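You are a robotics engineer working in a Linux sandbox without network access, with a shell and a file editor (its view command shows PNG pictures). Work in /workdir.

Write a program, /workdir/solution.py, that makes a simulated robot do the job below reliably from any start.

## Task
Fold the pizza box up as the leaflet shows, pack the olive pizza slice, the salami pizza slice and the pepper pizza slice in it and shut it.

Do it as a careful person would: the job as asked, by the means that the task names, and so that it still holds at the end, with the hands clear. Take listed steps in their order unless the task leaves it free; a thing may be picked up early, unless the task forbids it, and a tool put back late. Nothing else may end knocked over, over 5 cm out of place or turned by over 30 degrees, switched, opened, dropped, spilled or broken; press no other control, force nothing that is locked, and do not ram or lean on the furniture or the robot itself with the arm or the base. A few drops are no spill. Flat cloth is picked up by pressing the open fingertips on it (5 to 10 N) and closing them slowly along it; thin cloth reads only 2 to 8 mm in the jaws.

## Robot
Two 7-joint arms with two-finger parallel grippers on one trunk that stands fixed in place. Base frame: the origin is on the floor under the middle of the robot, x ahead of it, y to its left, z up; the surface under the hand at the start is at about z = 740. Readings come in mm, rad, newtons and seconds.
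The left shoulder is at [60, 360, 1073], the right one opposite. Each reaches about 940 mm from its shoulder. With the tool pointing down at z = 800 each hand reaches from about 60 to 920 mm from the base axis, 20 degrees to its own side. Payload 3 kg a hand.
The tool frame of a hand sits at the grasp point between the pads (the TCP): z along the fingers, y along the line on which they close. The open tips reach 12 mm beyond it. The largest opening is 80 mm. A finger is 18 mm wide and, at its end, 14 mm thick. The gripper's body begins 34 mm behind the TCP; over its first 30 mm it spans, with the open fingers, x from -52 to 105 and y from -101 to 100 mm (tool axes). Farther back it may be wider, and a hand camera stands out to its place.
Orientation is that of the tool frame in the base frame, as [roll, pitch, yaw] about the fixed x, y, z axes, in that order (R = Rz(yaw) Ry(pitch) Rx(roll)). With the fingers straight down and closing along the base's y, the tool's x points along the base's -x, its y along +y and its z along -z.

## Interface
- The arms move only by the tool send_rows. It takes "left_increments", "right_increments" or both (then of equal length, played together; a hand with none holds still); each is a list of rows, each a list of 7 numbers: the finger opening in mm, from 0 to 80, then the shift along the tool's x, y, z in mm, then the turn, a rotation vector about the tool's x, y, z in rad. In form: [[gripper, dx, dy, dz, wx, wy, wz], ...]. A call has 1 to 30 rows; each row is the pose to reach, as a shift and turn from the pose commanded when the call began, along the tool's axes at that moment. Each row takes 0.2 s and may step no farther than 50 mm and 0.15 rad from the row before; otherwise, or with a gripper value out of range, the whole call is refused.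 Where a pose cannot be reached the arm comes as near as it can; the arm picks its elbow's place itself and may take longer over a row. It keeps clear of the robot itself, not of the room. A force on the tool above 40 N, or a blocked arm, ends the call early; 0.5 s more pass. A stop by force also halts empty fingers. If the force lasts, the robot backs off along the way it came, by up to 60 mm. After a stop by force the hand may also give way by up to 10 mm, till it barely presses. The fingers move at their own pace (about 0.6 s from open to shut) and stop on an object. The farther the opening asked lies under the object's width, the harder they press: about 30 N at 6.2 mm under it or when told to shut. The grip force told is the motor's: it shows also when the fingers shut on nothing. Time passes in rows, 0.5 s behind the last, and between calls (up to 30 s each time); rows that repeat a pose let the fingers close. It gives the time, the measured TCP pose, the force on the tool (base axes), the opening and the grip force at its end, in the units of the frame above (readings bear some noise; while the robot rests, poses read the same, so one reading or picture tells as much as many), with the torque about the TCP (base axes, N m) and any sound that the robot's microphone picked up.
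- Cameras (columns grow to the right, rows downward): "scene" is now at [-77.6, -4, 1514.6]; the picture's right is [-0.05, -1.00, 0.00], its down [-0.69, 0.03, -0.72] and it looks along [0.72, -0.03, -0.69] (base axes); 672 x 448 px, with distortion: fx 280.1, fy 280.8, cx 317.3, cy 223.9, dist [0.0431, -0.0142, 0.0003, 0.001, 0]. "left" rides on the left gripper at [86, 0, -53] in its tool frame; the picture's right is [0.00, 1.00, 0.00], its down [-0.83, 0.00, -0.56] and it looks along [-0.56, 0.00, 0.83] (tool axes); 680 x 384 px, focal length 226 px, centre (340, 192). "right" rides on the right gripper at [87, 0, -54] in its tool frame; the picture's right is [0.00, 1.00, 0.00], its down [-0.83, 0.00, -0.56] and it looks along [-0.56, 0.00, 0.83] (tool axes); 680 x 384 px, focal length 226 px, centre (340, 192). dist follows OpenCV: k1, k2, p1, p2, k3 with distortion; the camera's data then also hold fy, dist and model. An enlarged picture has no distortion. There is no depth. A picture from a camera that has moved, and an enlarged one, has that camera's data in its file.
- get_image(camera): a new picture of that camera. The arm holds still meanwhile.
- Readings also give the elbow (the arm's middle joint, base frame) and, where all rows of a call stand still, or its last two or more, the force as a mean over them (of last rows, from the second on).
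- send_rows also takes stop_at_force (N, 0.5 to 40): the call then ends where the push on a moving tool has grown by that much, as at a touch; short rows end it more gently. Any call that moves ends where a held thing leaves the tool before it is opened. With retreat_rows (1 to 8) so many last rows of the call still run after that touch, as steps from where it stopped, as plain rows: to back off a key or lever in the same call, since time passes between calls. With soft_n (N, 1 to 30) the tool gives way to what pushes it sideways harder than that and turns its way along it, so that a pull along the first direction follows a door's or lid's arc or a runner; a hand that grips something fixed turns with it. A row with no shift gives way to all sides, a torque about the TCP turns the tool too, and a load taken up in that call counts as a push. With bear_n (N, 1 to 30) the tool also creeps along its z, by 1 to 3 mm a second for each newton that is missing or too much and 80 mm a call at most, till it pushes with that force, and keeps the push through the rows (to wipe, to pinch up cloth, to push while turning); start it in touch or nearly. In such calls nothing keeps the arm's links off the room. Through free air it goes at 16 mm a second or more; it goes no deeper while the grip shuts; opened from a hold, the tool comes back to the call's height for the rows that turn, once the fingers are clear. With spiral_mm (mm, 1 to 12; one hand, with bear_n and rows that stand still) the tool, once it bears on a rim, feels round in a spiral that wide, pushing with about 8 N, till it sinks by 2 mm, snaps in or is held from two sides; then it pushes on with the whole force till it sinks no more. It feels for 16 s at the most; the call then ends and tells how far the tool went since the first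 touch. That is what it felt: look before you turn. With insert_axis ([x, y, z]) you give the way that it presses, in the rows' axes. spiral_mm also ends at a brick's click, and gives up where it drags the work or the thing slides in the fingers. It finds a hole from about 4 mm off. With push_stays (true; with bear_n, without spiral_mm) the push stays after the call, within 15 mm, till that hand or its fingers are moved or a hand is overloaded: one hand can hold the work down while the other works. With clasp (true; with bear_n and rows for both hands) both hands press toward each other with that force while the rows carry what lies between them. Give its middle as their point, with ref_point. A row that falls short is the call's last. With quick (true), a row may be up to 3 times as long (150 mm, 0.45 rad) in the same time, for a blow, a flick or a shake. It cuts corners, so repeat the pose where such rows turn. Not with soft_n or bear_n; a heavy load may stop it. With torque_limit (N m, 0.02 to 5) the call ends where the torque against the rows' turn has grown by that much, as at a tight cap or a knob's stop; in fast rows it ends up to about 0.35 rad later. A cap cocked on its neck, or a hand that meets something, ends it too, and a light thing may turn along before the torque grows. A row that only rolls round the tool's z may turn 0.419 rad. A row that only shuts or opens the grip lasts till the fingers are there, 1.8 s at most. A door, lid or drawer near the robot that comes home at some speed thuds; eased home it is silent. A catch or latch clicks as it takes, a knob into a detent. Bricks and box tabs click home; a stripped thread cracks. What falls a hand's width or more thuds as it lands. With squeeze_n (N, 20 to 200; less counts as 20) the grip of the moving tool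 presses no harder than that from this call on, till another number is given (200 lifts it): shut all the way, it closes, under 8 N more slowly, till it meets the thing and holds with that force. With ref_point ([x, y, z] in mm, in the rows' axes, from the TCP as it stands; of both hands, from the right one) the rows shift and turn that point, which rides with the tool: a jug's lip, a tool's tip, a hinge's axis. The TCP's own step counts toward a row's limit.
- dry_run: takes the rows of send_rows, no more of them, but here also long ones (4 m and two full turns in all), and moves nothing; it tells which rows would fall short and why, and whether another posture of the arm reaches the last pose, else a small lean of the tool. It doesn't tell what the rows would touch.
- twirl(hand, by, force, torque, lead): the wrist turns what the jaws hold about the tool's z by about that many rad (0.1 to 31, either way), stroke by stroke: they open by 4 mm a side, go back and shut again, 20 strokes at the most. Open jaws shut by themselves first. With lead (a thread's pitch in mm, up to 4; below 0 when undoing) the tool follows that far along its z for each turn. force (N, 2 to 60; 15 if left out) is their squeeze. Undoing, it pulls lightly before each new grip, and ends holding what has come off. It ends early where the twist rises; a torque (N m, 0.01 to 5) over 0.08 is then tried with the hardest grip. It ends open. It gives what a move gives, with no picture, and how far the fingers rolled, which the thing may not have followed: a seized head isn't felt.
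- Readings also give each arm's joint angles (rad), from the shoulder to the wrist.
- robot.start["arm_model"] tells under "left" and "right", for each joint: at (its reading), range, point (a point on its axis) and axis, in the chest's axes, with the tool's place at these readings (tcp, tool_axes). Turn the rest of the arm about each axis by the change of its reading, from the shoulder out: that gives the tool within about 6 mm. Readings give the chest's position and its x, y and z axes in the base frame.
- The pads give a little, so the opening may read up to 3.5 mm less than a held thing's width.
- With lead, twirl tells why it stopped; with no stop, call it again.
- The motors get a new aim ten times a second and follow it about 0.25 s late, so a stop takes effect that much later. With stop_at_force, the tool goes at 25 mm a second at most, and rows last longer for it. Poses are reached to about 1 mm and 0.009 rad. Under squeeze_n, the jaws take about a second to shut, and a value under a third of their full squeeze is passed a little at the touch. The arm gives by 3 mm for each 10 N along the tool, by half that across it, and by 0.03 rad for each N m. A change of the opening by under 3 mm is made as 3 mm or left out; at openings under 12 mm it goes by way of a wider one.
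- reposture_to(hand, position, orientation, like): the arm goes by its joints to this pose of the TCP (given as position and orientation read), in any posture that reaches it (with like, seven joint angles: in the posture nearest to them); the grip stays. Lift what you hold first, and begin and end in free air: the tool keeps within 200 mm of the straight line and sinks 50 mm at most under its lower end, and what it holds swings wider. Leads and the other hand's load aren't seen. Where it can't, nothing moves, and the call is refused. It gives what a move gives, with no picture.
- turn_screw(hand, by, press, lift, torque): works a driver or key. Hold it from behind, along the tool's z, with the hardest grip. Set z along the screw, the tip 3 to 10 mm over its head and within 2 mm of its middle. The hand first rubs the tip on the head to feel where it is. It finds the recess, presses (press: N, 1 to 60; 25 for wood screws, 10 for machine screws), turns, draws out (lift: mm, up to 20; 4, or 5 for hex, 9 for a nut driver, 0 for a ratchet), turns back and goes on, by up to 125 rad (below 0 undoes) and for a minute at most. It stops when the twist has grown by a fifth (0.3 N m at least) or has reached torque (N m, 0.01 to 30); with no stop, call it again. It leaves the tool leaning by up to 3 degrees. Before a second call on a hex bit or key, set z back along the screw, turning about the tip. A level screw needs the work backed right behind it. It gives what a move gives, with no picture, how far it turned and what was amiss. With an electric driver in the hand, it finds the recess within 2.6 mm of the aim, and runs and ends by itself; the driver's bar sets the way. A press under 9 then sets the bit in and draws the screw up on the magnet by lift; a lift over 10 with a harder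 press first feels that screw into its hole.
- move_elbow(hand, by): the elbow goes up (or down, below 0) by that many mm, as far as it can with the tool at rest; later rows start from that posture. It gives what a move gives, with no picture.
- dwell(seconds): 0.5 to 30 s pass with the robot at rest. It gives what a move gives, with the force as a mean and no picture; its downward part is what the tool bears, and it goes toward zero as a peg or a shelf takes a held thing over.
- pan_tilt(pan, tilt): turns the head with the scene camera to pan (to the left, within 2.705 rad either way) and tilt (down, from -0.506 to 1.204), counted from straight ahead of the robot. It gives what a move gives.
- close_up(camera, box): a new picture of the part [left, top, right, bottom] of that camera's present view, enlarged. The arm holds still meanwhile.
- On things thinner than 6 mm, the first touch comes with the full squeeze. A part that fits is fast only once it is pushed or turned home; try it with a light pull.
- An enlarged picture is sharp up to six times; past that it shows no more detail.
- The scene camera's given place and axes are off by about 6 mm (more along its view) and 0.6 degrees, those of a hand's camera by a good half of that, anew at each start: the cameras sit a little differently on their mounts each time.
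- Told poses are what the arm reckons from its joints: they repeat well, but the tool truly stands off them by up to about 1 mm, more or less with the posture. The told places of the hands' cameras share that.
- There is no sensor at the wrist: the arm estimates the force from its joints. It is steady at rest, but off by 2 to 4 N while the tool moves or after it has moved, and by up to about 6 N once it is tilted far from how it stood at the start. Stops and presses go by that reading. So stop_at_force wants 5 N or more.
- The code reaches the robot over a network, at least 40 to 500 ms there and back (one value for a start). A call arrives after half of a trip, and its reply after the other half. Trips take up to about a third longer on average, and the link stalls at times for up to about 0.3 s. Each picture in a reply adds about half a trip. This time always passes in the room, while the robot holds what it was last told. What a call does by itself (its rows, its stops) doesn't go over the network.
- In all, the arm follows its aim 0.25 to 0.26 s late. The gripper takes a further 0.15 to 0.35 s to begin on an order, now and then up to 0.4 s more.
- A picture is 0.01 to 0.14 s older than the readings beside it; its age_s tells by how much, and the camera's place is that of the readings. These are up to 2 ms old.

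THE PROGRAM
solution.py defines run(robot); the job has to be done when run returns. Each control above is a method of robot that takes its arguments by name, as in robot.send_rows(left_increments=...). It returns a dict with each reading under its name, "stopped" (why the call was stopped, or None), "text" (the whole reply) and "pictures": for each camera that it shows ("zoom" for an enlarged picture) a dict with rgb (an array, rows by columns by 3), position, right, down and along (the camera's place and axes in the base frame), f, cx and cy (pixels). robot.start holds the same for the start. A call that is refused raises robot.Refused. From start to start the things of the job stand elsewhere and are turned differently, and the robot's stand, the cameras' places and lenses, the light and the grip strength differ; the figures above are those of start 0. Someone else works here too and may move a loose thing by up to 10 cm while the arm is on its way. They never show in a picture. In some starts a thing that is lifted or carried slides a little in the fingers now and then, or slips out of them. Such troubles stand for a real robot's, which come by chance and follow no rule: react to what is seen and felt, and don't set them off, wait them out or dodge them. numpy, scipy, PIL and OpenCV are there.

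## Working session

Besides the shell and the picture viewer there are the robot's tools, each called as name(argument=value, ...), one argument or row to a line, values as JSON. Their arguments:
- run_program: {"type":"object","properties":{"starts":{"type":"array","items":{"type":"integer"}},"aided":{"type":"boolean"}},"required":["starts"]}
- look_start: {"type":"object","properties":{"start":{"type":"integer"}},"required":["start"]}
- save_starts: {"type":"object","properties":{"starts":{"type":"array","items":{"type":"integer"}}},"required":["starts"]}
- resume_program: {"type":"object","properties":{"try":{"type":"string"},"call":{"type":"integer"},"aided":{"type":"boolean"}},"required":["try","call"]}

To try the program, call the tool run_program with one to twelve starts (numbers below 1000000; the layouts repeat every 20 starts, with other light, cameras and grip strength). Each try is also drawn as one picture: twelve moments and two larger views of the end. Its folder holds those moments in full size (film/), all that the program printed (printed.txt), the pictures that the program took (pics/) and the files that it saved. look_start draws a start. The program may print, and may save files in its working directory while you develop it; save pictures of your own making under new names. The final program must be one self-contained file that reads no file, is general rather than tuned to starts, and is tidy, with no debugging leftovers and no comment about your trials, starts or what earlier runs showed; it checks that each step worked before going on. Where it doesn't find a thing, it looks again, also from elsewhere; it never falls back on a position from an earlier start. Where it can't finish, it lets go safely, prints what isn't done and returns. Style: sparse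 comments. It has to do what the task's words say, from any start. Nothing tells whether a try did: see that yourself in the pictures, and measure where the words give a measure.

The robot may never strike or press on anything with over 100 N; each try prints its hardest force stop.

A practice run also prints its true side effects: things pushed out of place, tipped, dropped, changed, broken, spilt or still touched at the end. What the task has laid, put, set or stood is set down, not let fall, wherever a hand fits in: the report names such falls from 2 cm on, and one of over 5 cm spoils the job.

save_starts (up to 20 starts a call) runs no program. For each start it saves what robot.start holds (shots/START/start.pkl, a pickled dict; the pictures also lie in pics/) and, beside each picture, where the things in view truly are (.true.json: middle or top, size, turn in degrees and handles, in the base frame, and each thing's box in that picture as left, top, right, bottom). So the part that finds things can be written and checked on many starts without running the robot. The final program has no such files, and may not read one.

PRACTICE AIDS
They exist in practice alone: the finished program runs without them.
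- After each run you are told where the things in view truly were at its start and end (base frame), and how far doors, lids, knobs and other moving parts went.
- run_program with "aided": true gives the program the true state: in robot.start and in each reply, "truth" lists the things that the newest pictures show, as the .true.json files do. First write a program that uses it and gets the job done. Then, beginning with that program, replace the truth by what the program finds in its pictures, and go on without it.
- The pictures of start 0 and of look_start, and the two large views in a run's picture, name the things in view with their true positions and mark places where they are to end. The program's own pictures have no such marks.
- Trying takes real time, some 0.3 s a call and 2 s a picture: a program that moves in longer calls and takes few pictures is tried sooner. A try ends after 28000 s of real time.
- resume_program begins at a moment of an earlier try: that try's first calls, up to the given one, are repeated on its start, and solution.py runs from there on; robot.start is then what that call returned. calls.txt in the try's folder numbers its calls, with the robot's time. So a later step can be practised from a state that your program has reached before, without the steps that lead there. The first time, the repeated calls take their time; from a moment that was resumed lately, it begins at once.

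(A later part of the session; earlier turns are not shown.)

View /workdir/runs/101_start62017/film.png

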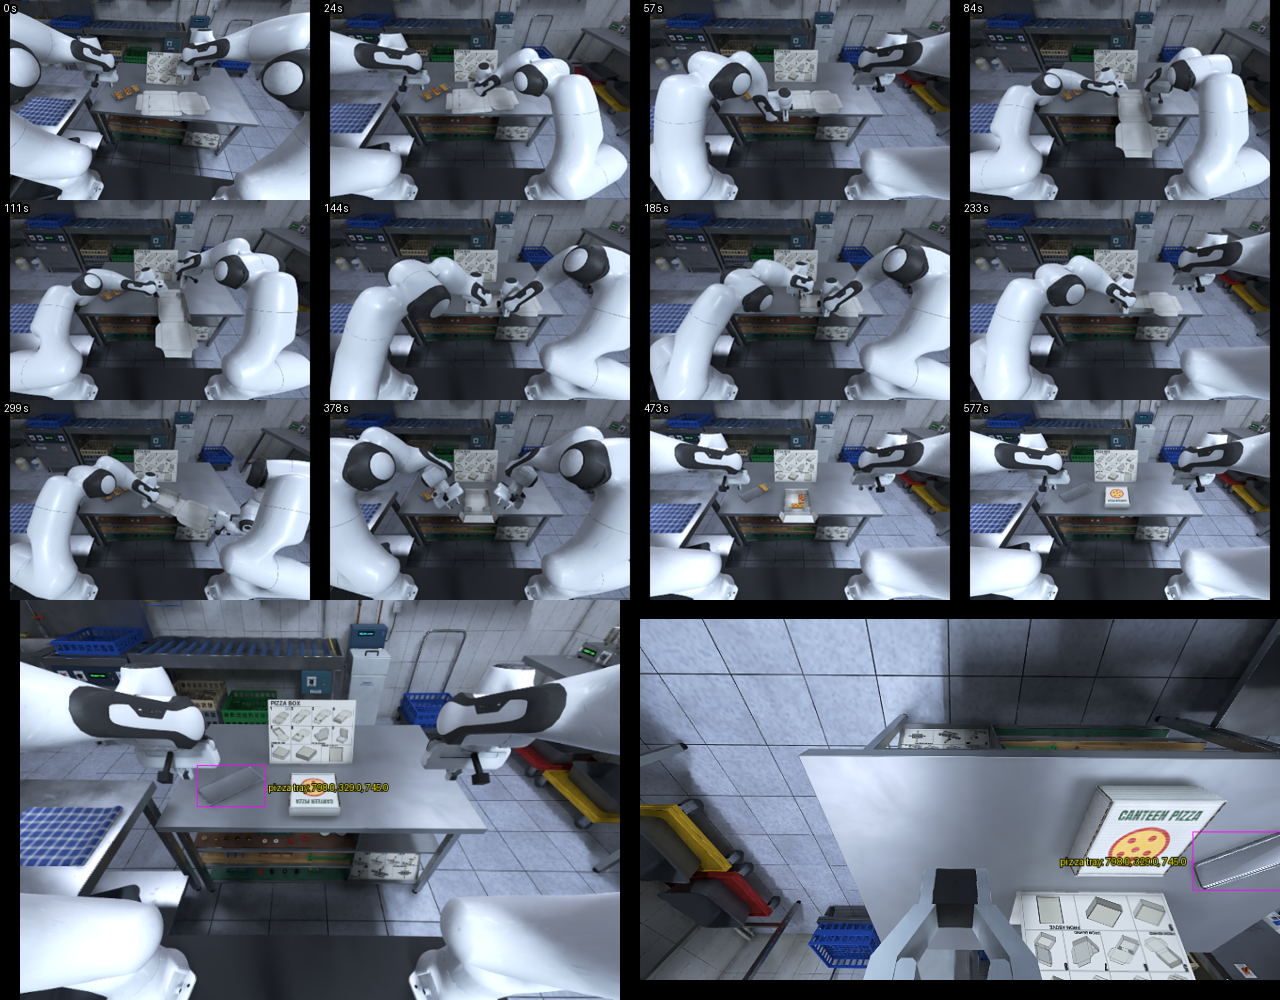

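run_program(
  starts=[58706,59808,60909,63110,64213,65316],
)

```text
start 58706: the program ran to its end; ended at 607 s after 264 calls; force stops 0; side effects: none; picture: runs/102_start58706/film.png
truly, at the start (base frame, mm): pizza box middle [693.0, -152.0, 741.0], turned 162.0 degrees; olive pizza slice middle [685.0, 318.0, 753.0], turned 177.0 degrees; pizza box inside top [692.0, -153.0, 743.0], turned 162.0 degrees; salami pizza slice middle [684.0, 234.0, 753.0], turned 180.0 degrees; pepper pizza slice middle [684.0, 150.0, 753.0], turned -177.0 degrees; pizza box back wall middle [653.0, -278.0, 741.0], turned to -0.0 degrees (shut 90.0, open 0.0); pizza box right back ear middle [532.0, -239.0, 741.0], turned to 0.0 degrees (shut 90.0, open 0.0); pizza box right side middle [571.0, -113.0, 741.0], turned to 0.0 degrees (shut 90.0, open 0.0); pizza box left back ear middle [774.0, -316.0, 741.0], turned to 0.0 degrees (shut 90.0, open 0.0); pizza box left side middle [814.0, -190.0, 741.0], turned to 0.0 degrees (shut 90.0, open 0.0); pizza box lid middle [614.0, -399.0, 741.0], turned to 0.0 degrees (shut 90.0, open 0.0); pizza box front wall middle [733.0, -25.0, 741.0], turned to -0.0 degrees (shut 90.0, open 0.0); pizza box right lid wing middle [501.0, -367.0, 741.0], turned to 0.0 degrees (shut 90.0, open 0.0); pizza tray middle [684.0, 234.0, 745.0], turned 180.0 degrees; pizza box right front ear middle [612.0, 13.0, 741.0], turned to -0.0 degrees (shut 90.0, open 0.0); pizza box wall top middle [741.0, 2.0, 741.0], turned to -0.0 degrees (shut 90.0, open 0.0)
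truly, at the end (base frame, mm): pizza box middle [692.0, -46.0, 741.0], turned 90.0 degrees; olive pizza slice middle [634.0, -47.0, 752.0], turned 91.0 degrees; salami pizza slice middle [722.0, -88.0, 752.0], turned -180.0 degrees; pepper pizza slice middle [723.0, -8.0, 752.0], turned -180.0 degrees; pizza tray middle [684.0, 234.0, 745.0], turned 180.0 degrees; pizza box right back ear middle [588.0, 26.0, 767.0], turned to 90.0 degrees (shut 90.0, open 0.0); tea towel middle [382.0, 700.0, 853.0], its own corners [[496.0, 867.0, 851.0], [491.0, 865.0, 853.0], [492.0, 858.0, 854.0], [492.0, 854.0, 856.0]], 26% lying open
truly, parts that move: pizza box back wall turns from 90 (shut) to 0 (open) degrees: -0 at the start, -4 to 90.5 on the way, 90.5 at the end; pizza box right back ear turns from 90 (shut) to 0 (open) degrees: 0 at the start, 0 to 151.1 on the way, 90 at the end; pizza box right side turns from 90 (shut) to 0 (open) degrees: 0 at the start, 0 to 90.1 on the way, 89.2 at the end; pizza box left back ear turns from 90 (shut) to 0 (open) degrees: 0 at the start, -33 to 151.3 on the way, 90 at the end; pizza box left side turns from 90 (shut) to 0 (open) degrees: 0 at the start, 0 to 150 on the way, 89.2 at the end; pizza box lid turns from 90 (shut) to 0 (open) degrees: 0 at the start, -2.2 to 89.8 on the way, 89.8 at the end; pizza box front wall turns from 90 (shut) to 0 (open) degrees: -0 at the start, -0.8 to 90.9 on the way, 89.4 at the end; pizza box right lid wing turns from 90 (shut) to 0 (open) degrees: 0 at the start, 0 to 93.9 on the way, 87.8 at the end
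The box is folded, packed and shut.

start 59808: the program ran to its end; ended at 694 s after 272 calls; force stops 0; side effects: none; picture: runs/102_start59808/film.png
truly, at the start (base frame, mm): pizza box middle [622.0, -98.0, 741.0], turned -180.0 degrees; olive pizza slice middle [824.0, 225.0, 753.0], turned 82.0 degrees; pizza box inside top [622.0, -99.0, 743.0], turned -180.0 degrees; salami pizza slice middle [740.0, 232.0, 753.0], turned 85.0 degrees; pepper pizza slice middle [656.0, 240.0, 753.0], turned 88.0 degrees; pizza box back wall middle [623.0, -230.0, 741.0], turned to -0.0 degrees (shut 90.0, open 0.0); pizza box left back ear middle [750.0, -228.0, 741.0], turned to 0.0 degrees (shut 90.0, open 0.0); pizza box lid middle [624.0, -357.0, 741.0], turned to 0.0 degrees (shut 90.0, open 0.0); pizza box left lid wing middle [742.0, -359.0, 741.0], turned to 0.0 degrees (shut 90.0, open 0.0); pizza box right back ear middle [496.0, -231.0, 741.0], turned to 0.0 degrees (shut 90.0, open 0.0); pizza box left side middle [749.0, -97.0, 741.0], turned to 0.0 degrees (shut 90.0, open 0.0); pizza box right lid wing middle [507.0, -362.0, 741.0], turned to 0.0 degrees (shut 90.0, open 0.0); pizza box right side middle [495.0, -99.0, 741.0], turned to -0.0 degrees (shut 90.0, open 0.0); pizza box lid flap middle [626.0, -480.0, 741.0], turned to 0.0 degrees (shut 90.0, open 0.0); pizza box front wall middle [621.0, 35.0, 741.0], turned to -0.0 degrees (shut 90.0, open 0.0); pizza box left front ear middle [748.0, 36.0, 741.0], turned to -0.0 degrees (shut 90.0, open 0.0)
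truly, at the end (base frame, mm): pizza box middle [683.0, -44.0, 741.0], turned 90.0 degrees; olive pizza slice middle [624.0, -48.0, 752.0], turned 90.0 degrees; pizza box inside top [682.0, -44.0, 743.0], turned 90.0 degrees; salami pizza slice middle [714.0, -84.0, 752.0], turned -180.0 degrees; pepper pizza slice middle [718.0, -4.0, 752.0], turned -180.0 degrees; pizza tray middle [740.0, 232.0, 745.0], turned 85.0 degrees; pizza box right back ear middle [580.0, 29.0, 767.0], turned to 90.0 degrees (shut 90.0, open 0.0); pizza box right lid wing middle [682.0, 54.0, 772.0], turned to 87.8 degrees (shut 90.0, open 0.0); pizza box left lid wing middle [683.0, -142.0, 772.0], turned to 87.9 degrees (shut 90.0, open 0.0); pizza box right side middle [683.0, 58.0, 767.0], turned to 89.2 degrees (shut 90.0, open 0.0); pizza box left side middle [684.0, -146.0, 767.0], turned to 89.4 degrees (shut 90.0, open 0.0)
truly, parts that move: pizza box back wall turns from 90 (shut) to 0 (open) degrees: -0 at the start, -4.2 to 90.4 on the way, 90.4 at the end; pizza box left back ear turns from 90 (shut) to 0 (open) degrees: 0 at the start, -34.1 to 151.1 on the way, 90 at the end; pizza box lid turns from 90 (shut) to 0 (open) degrees: 0 at the start, -2.2 to 89.6 on the way, 89.6 at the end; pizza box left lid wing turns from 90 (shut) to 0 (open) degrees: 0 at the start, 0 to 95.3 on the way, 87.9 at the end; pizza box right back ear turns from 90 (shut) to 0 (open) degrees: 0 at the start, 0 to 151 on the way, 90 at the end; pizza box left side turns from 90 (shut) to 0 (open) degrees: 0 at the start, 0 to 150.2 on the way, 89.4 at the end; pizza box right lid wing turns from 90 (shut) to 0 (open) degrees: 0 at the start, 0 to 94.5 on the way, 87.8 at the end; pizza box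 right side turns from 90 (shut) to 0 (open) degrees: -0 at the start, -0 to 90 on the way, 89.2 at the end
pack: a slice has slipped out of the fingers
The box is folded, packed and shut.

start 60909: the program ran to its end; ended at 650 s after 263 calls; force stops 0; side effects: none; picture: runs/102_start60909/film.png
truly, at the start (base frame, mm): pizza box middle [663.0, -140.0, 741.0], turned 162.0 degrees; olive pizza slice middle [806.0, 185.0, 753.0], turned 94.0 degrees; pizza box inside top [662.0, -142.0, 743.0], turned 162.0 degrees; salami pizza slice middle [723.0, 176.0, 753.0], turned 97.0 degrees; pepper pizza slice middle [639.0, 166.0, 753.0], turned 100.0 degrees; pizza box back wall middle [623.0, -266.0, 741.0], turned to -0.0 degrees (shut 90.0, open 0.0); pizza box right side middle [541.0, -102.0, 741.0], turned to 0.0 degrees (shut 90.0, open 0.0); pizza box right back ear middle [502.0, -228.0, 741.0], turned to 0.0 degrees (shut 90.0, open 0.0); pizza box left side middle [784.0, -179.0, 741.0], turned to 0.0 degrees (shut 90.0, open 0.0); pizza box left back ear middle [744.0, -304.0, 741.0], turned to 0.0 degrees (shut 90.0, open 0.0); pizza box front wall middle [702.0, -14.0, 741.0], turned to -0.0 degrees (shut 90.0, open 0.0); pizza box wall top middle [711.0, 13.0, 741.0], turned to -0.0 degrees (shut 90.0, open 0.0); pizza box right front ear middle [581.0, 24.0, 741.0], turned to -0.0 degrees (shut 90.0, open 0.0); pizza box lid middle [585.0, -388.0, 741.0], turned to 0.0 degrees (shut 90.0, open 0.0); pizza box left front ear middle [824.0, -52.0, 741.0], turned to -0.0 degrees (shut 90.0, open 0.0); pizza box inner wall middle [720.0, 40.0, 741.0], turned to 0.0 degrees (shut 90.0, open 0.0)
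truly, at the end (base frame, mm): pizza box middle [689.0, -46.0, 741.0], turned 90.0 degrees; olive pizza slice middle [630.0, -48.0, 752.0], turned 91.0 degrees; salami pizza slice middle [718.0, -87.0, 752.0], turned -179.0 degrees; pepper pizza slice middle [720.0, -7.0, 752.0], turned -180.0 degrees; pizza tray middle [722.0, 176.0, 745.0], turned 96.0 degrees; pizza box right back ear middle [585.0, 26.0, 767.0], turned to 90.0 degrees (shut 90.0, open 0.0); tea towel middle [382.0, 700.0, 853.0], its own corners [[496.0, 867.0, 851.0], [491.0, 865.0, 853.0], [493.0, 858.0, 854.0], [492.0, 853.0, 856.0]], 26% lying open
truly, parts that move: pizza box back wall turns from 90 (shut) to 0 (open) degrees: -0 at the start, -3.9 to 90.5 on the way, 90.5 at the end; pizza box right side turns from 90 (shut) to 0 (open) degrees: 0 at the start, 0 to 90 on the way, 89.2 at the end; pizza box right back ear turns from 90 (shut) to 0 (open) degrees: 0 at the start, 0 to 150.6 on the way, 90 at the end; pizza box left side turns from 90 (shut) to 0 (open) degrees: 0 at the start, 0 to 150.2 on the way, 89.3 at the end; pizza box left back ear turns from 90 (shut) to 0 (open) degrees: 0 at the start, -33.9 to 150.2 on the way, 90 at the end; pizza box front wall turns from 90 (shut) to 0 (open) degrees: -0 at the start, -0.3 to 90.8 on the way, 89.4 at the end; pizza box wall top turns from 90 (shut) to 0 (open) degrees: -0 at the start, -0 to 96.8 on the way, 89.9 at the end; pizza box right front ear turns from 90 (shut) to 0 (open) degrees: -0 at the start, -0 to 146.2 on the way, 89.6 at the end
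The box is folded, packed and shut.

start 63110: the program ran to its end; ended at 570 s after 260 calls; force stops 0; side effects: none; picture: runs/102_start63110/film.png
truly, at the start (base frame, mm): pizza box middle [692.0, -30.0, 741.0], turned 165.0 degrees; olive pizza slice middle [707.0, 477.0, 753.0], turned 167.0 degrees; pizza box inside top [691.0, -31.0, 743.0], turned 165.0 degrees; salami pizza slice middle [692.0, 394.0, 753.0], turned 170.0 degrees; pepper pizza slice middle [677.0, 312.0, 753.0], turned 173.0 degrees; tea towel middle [382.0, 850.0, 853.0], its own corners [[496.0, 1017.0, 851.0], [491.0, 1015.0, 853.0], [493.0, 1008.0, 854.0], [492.0, 1003.0, 856.0]], 26% lying open; pizza box back wall middle [657.0, -157.0, 741.0], turned to -0.0 degrees (shut 90.0, open 0.0); pizza box right back ear middle [535.0, -124.0, 741.0], turned to 0.0 degrees (shut 90.0, open 0.0); pizza box right side middle [569.0, 3.0, 741.0], turned to 0.0 degrees (shut 90.0, open 0.0); pizza box lid middle [624.0, -280.0, 741.0], turned to 0.0 degrees (shut 90.0, open 0.0); pizza box right lid wing middle [510.0, -253.0, 741.0], turned to 0.0 degrees (shut 90.0, open 0.0); pizza box left back ear middle [780.0, -190.0, 741.0], turned to 0.0 degrees (shut 90.0, open 0.0); pizza box left side middle [814.0, -63.0, 741.0], turned to 0.0 degrees (shut 90.0, open 0.0); pizza box left lid wing middle [736.0, -314.0, 741.0], turned to 0.0 degrees (shut 90.0, open 0.0); pizza box front wall middle [726.0, 98.0, 741.0], turned to -0.0 degrees (shut 90.0, open 0.0); pizza box right front ear middle [604.0, 131.0, 741.0], turned to -0.0 degrees (shut 90.0, open 0.0)
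truly, at the end (base frame, mm): pizza box middle [689.0, -46.0, 741.0], turned 90.0 degrees; olive pizza slice middle [631.0, -46.0, 752.0], turned 90.0 degrees; pizza box inside top [688.0, -46.0, 743.0], turned 90.0 degrees; salami pizza slice middle [724.0, -86.0, 752.0], turned -180.0 degrees; pepper pizza slice middle [724.0, -7.0, 752.0], turned -180.0 degrees; pizza tray middle [692.0, 394.0, 745.0], turned 170.0 degrees; pizza box right back ear middle [586.0, 27.0, 767.0], turned to 90.0 degrees (shut 90.0, open 0.0)
truly, parts that move: pizza box back wall turns from 90 (shut) to 0 (open) degrees: -0 at the start, -3.6 to 90.5 on the way, 90.5 at the end; pizza box right back ear turns from 90 (shut) to 0 (open) degrees: 0 at the start, 0 to 150.9 on the way, 90 at the end; pizza box right side turns from 90 (shut) to 0 (open) degrees: 0 at the start, 0 to 89.9 on the way, 89.2 at the end; pizza box lid turns from 90 (shut) to 0 (open) degrees: 0 at the start, -2.1 to 89.9 on the way, 89.9 at the end; pizza box right lid wing turns from 90 (shut) to 0 (open) degrees: 0 at the start, 0 to 94.7 on the way, 87.8 at the end; pizza box left back ear turns from 90 (shut) to 0 (open) degrees: 0 at the start, -33.2 to 151.4 on the way, 90 at the end; pizza box left side turns from 90 (shut) to 0 (open) degrees: 0 at the start, 0 to 150.1 on the way, 89.2 at the end; pizza box left lid wing turns from 90 (shut) to 0 (open) degrees: 0 at the start, 0 to 93.7 on the way, 87.8 at the end
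The box is folded, packed and shut.

start 64213: the program ran to its end; ended at 601 s after 260 calls; force stops 0; side effects: none; picture: runs/102_start64213/film.png
truly, at the start (base frame, mm): pizza box middle [705.0, -113.0, 741.0], turned 173.0 degrees; olive pizza slice middle [647.0, 225.0, 753.0], turned -98.0 degrees; pizza box inside top [705.0, -115.0, 743.0], turned 173.0 degrees; salami pizza slice middle [731.0, 218.0, 753.0], turned -95.0 degrees; pepper pizza slice middle [814.0, 210.0, 753.0], turned -92.0 degrees; pizza box right back ear middle [564.0, -230.0, 741.0], turned to 0.0 degrees (shut 90.0, open 0.0); pizza box right lid wing middle [558.0, -361.0, 741.0], turned to 0.0 degrees (shut 90.0, open 0.0); pizza box back wall middle [690.0, -245.0, 741.0], turned to -0.0 degrees (shut 90.0, open 0.0); pizza box right side middle [579.0, -99.0, 741.0], turned to 0.0 degrees (shut 90.0, open 0.0); pizza box lid middle [675.0, -371.0, 741.0], turned to 0.0 degrees (shut 90.0, open 0.0); pizza tray middle [731.0, 218.0, 745.0], turned -95.0 degrees; pizza box left back ear middle [816.0, -259.0, 741.0], turned to 0.0 degrees (shut 90.0, open 0.0); pizza box right front ear middle [594.0, 33.0, 741.0], turned to -0.0 degrees (shut 90.0, open 0.0); pizza box lid flap middle [661.0, -493.0, 741.0], turned to 0.0 degrees (shut 90.0, open 0.0); pizza box left lid wing middle [791.0, -388.0, 741.0], turned to 0.0 degrees (shut 90.0, open 0.0); pizza box inner wall middle [727.0, 75.0, 741.0], turned to 0.0 degrees (shut 90.0, open 0.0)
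truly, at the end (base frame, mm): pizza box middle [693.0, -44.0, 741.0], turned 89.0 degrees; olive pizza slice middle [634.0, -46.0, 752.0], turned -91.0 degrees; salami pizza slice middle [725.0, -85.0, 752.0], turned -1.0 degrees; pepper pizza slice middle [727.0, -5.0, 752.0], turned -1.0 degrees; pizza tray middle [731.0, 218.0, 745.0], turned -95.0 degrees; pizza box right back ear middle [590.0, 30.0, 767.0], turned to 90.0 degrees (shut 90.0, open 0.0)
truly, parts that move: pizza box right back ear turns from 90 (shut) to 0 (open) degrees: 0 at the start, -0.6 to 150.9 on the way, 90 at the end; pizza box right lid wing turns from 90 (shut) to 0 (open) degrees: 0 at the start, 0 to 94.2 on the way, 87.8 at the end; pizza box back wall turns from 90 (shut) to 0 (open) degrees: -0 at the start, -3.9 to 90.5 on the way, 90.5 at the end; pizza box right side turns from 90 (shut) to 0 (open) degrees: 0 at the start, 0 to 89.6 on the way, 89.2 at the end; pizza box lid turns from 90 (shut) to 0 (open) degrees: 0 at the start, -2.1 to 89.6 on the way, 89.6 at the end; pizza box left back ear turns from 90 (shut) to 0 (open) degrees: 0 at the start, -33.6 to 151.3 on the way, 90 at the end; pizza box right front ear turns from 90 (shut) to 0 (open) degrees: -0 at the start, -0.4 to 146.1 on the way, 89.6 at the end; pizza box lid flap turns from 90 (shut) to 0 (open) degrees: 0 at the start, 0 to 172 on the way, 99.5 at the end
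The box is folded, packed and shut.

start 65316: the program ran to its end; ended at 621 s after 261 calls; force stops 0; side effects: none; picture: runs/102_start65316/film.png
truly, at the start (base frame, mm): pizza box middle [724.0, -25.0, 741.0], turned -178.0 degrees; olive pizza slice middle [699.0, 365.0, 753.0], turned -129.0 degrees; pizza box inside top [724.0, -26.0, 743.0], turned -178.0 degrees; salami pizza slice middle [768.0, 316.0, 753.0], turned -126.0 degrees; pepper pizza slice middle [836.0, 267.0, 753.0], turned -123.0 degrees; pizza box right back ear middle [603.0, -162.0, 741.0], turned to 0.0 degrees (shut 90.0, open 0.0); pizza box back wall middle [730.0, -157.0, 741.0], turned to -0.0 degrees (shut 90.0, open 0.0); pizza box right lid wing middle [618.0, -292.0, 741.0], turned to 0.0 degrees (shut 90.0, open 0.0); pizza box right front ear middle [592.0, 102.0, 741.0], turned to -0.0 degrees (shut 90.0, open 0.0); pizza box lid middle [735.0, -284.0, 741.0], turned to 0.0 degrees (shut 90.0, open 0.0); pizza box right side middle [597.0, -30.0, 741.0], turned to 0.0 degrees (shut 90.0, open 0.0); pizza box inner wall middle [717.0, 165.0, 741.0], turned to 0.0 degrees (shut 90.0, open 0.0); pizza box left back ear middle [856.0, -151.0, 741.0], turned to 0.0 degrees (shut 90.0, open 0.0); pizza box wall top middle [718.0, 136.0, 741.0], turned to -0.0 degrees (shut 90.0, open 0.0); pizza box left lid wing middle [852.0, -283.0, 741.0], turned to 0.0 degrees (shut 90.0, open 0.0); pizza box lid flap middle [740.0, -406.0, 741.0], turned to 0.0 degrees (shut 90.0, open 0.0)
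truly, at the end (base frame, mm): pizza box middle [711.0, -45.0, 741.0], turned 91.0 degrees; olive pizza slice middle [652.0, -46.0, 752.0], turned -89.0 degrees; salami pizza slice middle [743.0, -85.0, 752.0], turned 1.0 degrees; pepper pizza slice middle [741.0, -5.0, 752.0], turned 1.0 degrees; pizza tray middle [768.0, 316.0, 745.0], turned -126.0 degrees; pizza box right back ear middle [606.0, 27.0, 767.0], turned to 90.0 degrees (shut 90.0, open 0.0)
truly, parts that move: pizza box right back ear turns from 90 (shut) to 0 (open) degrees: 0 at the start, -0.3 to 151.2 on the way, 90 at the end; pizza box back wall turns from 90 (shut) to 0 (open) degrees: -0 at the start, -3.8 to 90.5 on the way, 90.5 at the end; pizza box right lid wing turns from 90 (shut) to 0 (open) degrees: 0 at the start, 0 to 94.9 on the way, 87.8 at the end; pizza box right front ear turns from 90 (shut) to 0 (open) degrees: -0 at the start, -0 to 145.8 on the way, 89.6 at the end; pizza box lid turns from 90 (shut) to 0 (open) degrees: 0 at the start, -2.4 to 89.8 on the way, 89.8 at the end; pizza box right side turns from 90 (shut) to 0 (open) degrees: 0 at the start, 0 to 89.8 on the way, 89.2 at the end; pizza box inner wall turns from 90 (shut) to 0 (open) degrees: 0 at the start, 0 to 109.7 on the way, 89.7 at the end; pizza box left back ear turns from 90 (shut) to 0 (open) degrees: 0 at the start, -32.1 to 151 on the way, 90 at the end
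The box is folded, packed and shut.
```

```bash
cd /workdir; python3 - <<'EOF'
from PIL import Image, ImageDraw
import glob
runs=sorted(glob.glob('runs/101_*'))+sorted(glob.glob('runs/102_*'))
out=Image.new('RGB',(4*340,3*280))
for i,r in enumerate(runs):
    f=sorted(glob.glob(r+'/pics/*_zoom.png'))[-1]
    im=Image.open(f).convert('RGB'); im.thumbnail((340,280)); ImageDraw.Draw(im).text((4,4),r[-5:],fill=(255,255,0))
    out.paste(im,(i%4*340,i//4*280))
out.save('m.png')
EOF
md5sum solution.py bak/final101.py runs/10[12]_*/solution.py | cut -c1-32 | sort | uniq -c; cat runs/10[12]_*/printed.txt | sort | uniq -c; grep -n "#" solution.py | cut -c1-150
```

```text
     14 691874cd0f42aafe3b3f787eb9c6ed23
     12 The box is folded, packed and shut.
      1 pack: a slice has slipped out of the fingers
18:HALF = 1.5  # half the card's thickness
71:# ---------------------------------------------------------------- the card
165:# ---------------------------------------------------------------- seeing
395:# A slice's pose is its middle and the three angles of food_frame.
397:SLICE = vec(50.5, 22.7, 6.1)  # half the length, width and height of its outline
524:# ---------------------------------------------------------------- moving
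626:# ---------------------------------------------------------------- the job
630:HIGH, LOW = 84, 62  # TCP heights at which a slice is carried over the wall and inside the box
1031:            # Easing off lets an ear that was swept inwards spring back against the front wall.
1229:                # After a leaning grasp, one end hangs lower once the hand is upright.
1403:# What each step does, the angles that are in doubt after it has failed, and the shapes that the box may then have.
```

View /workdir/m.png

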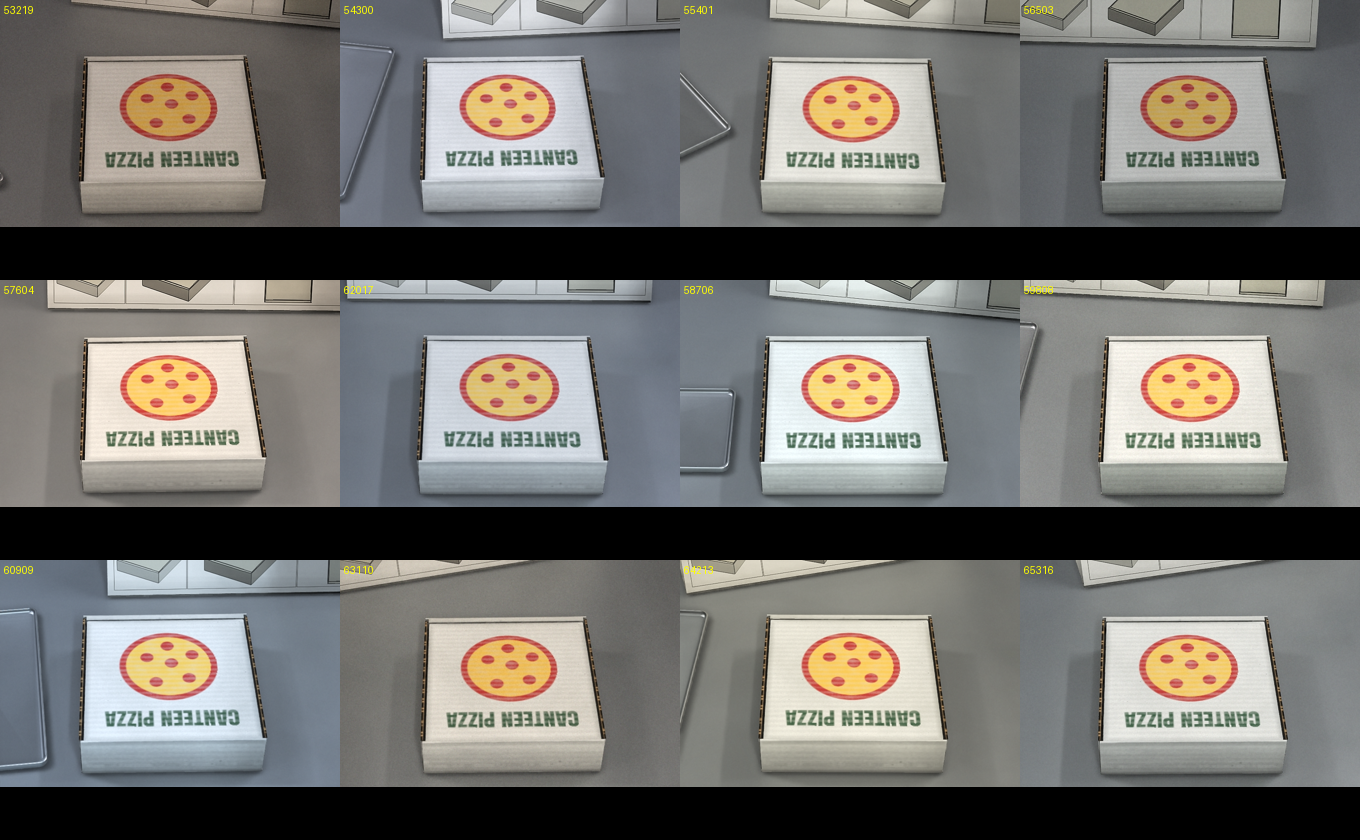

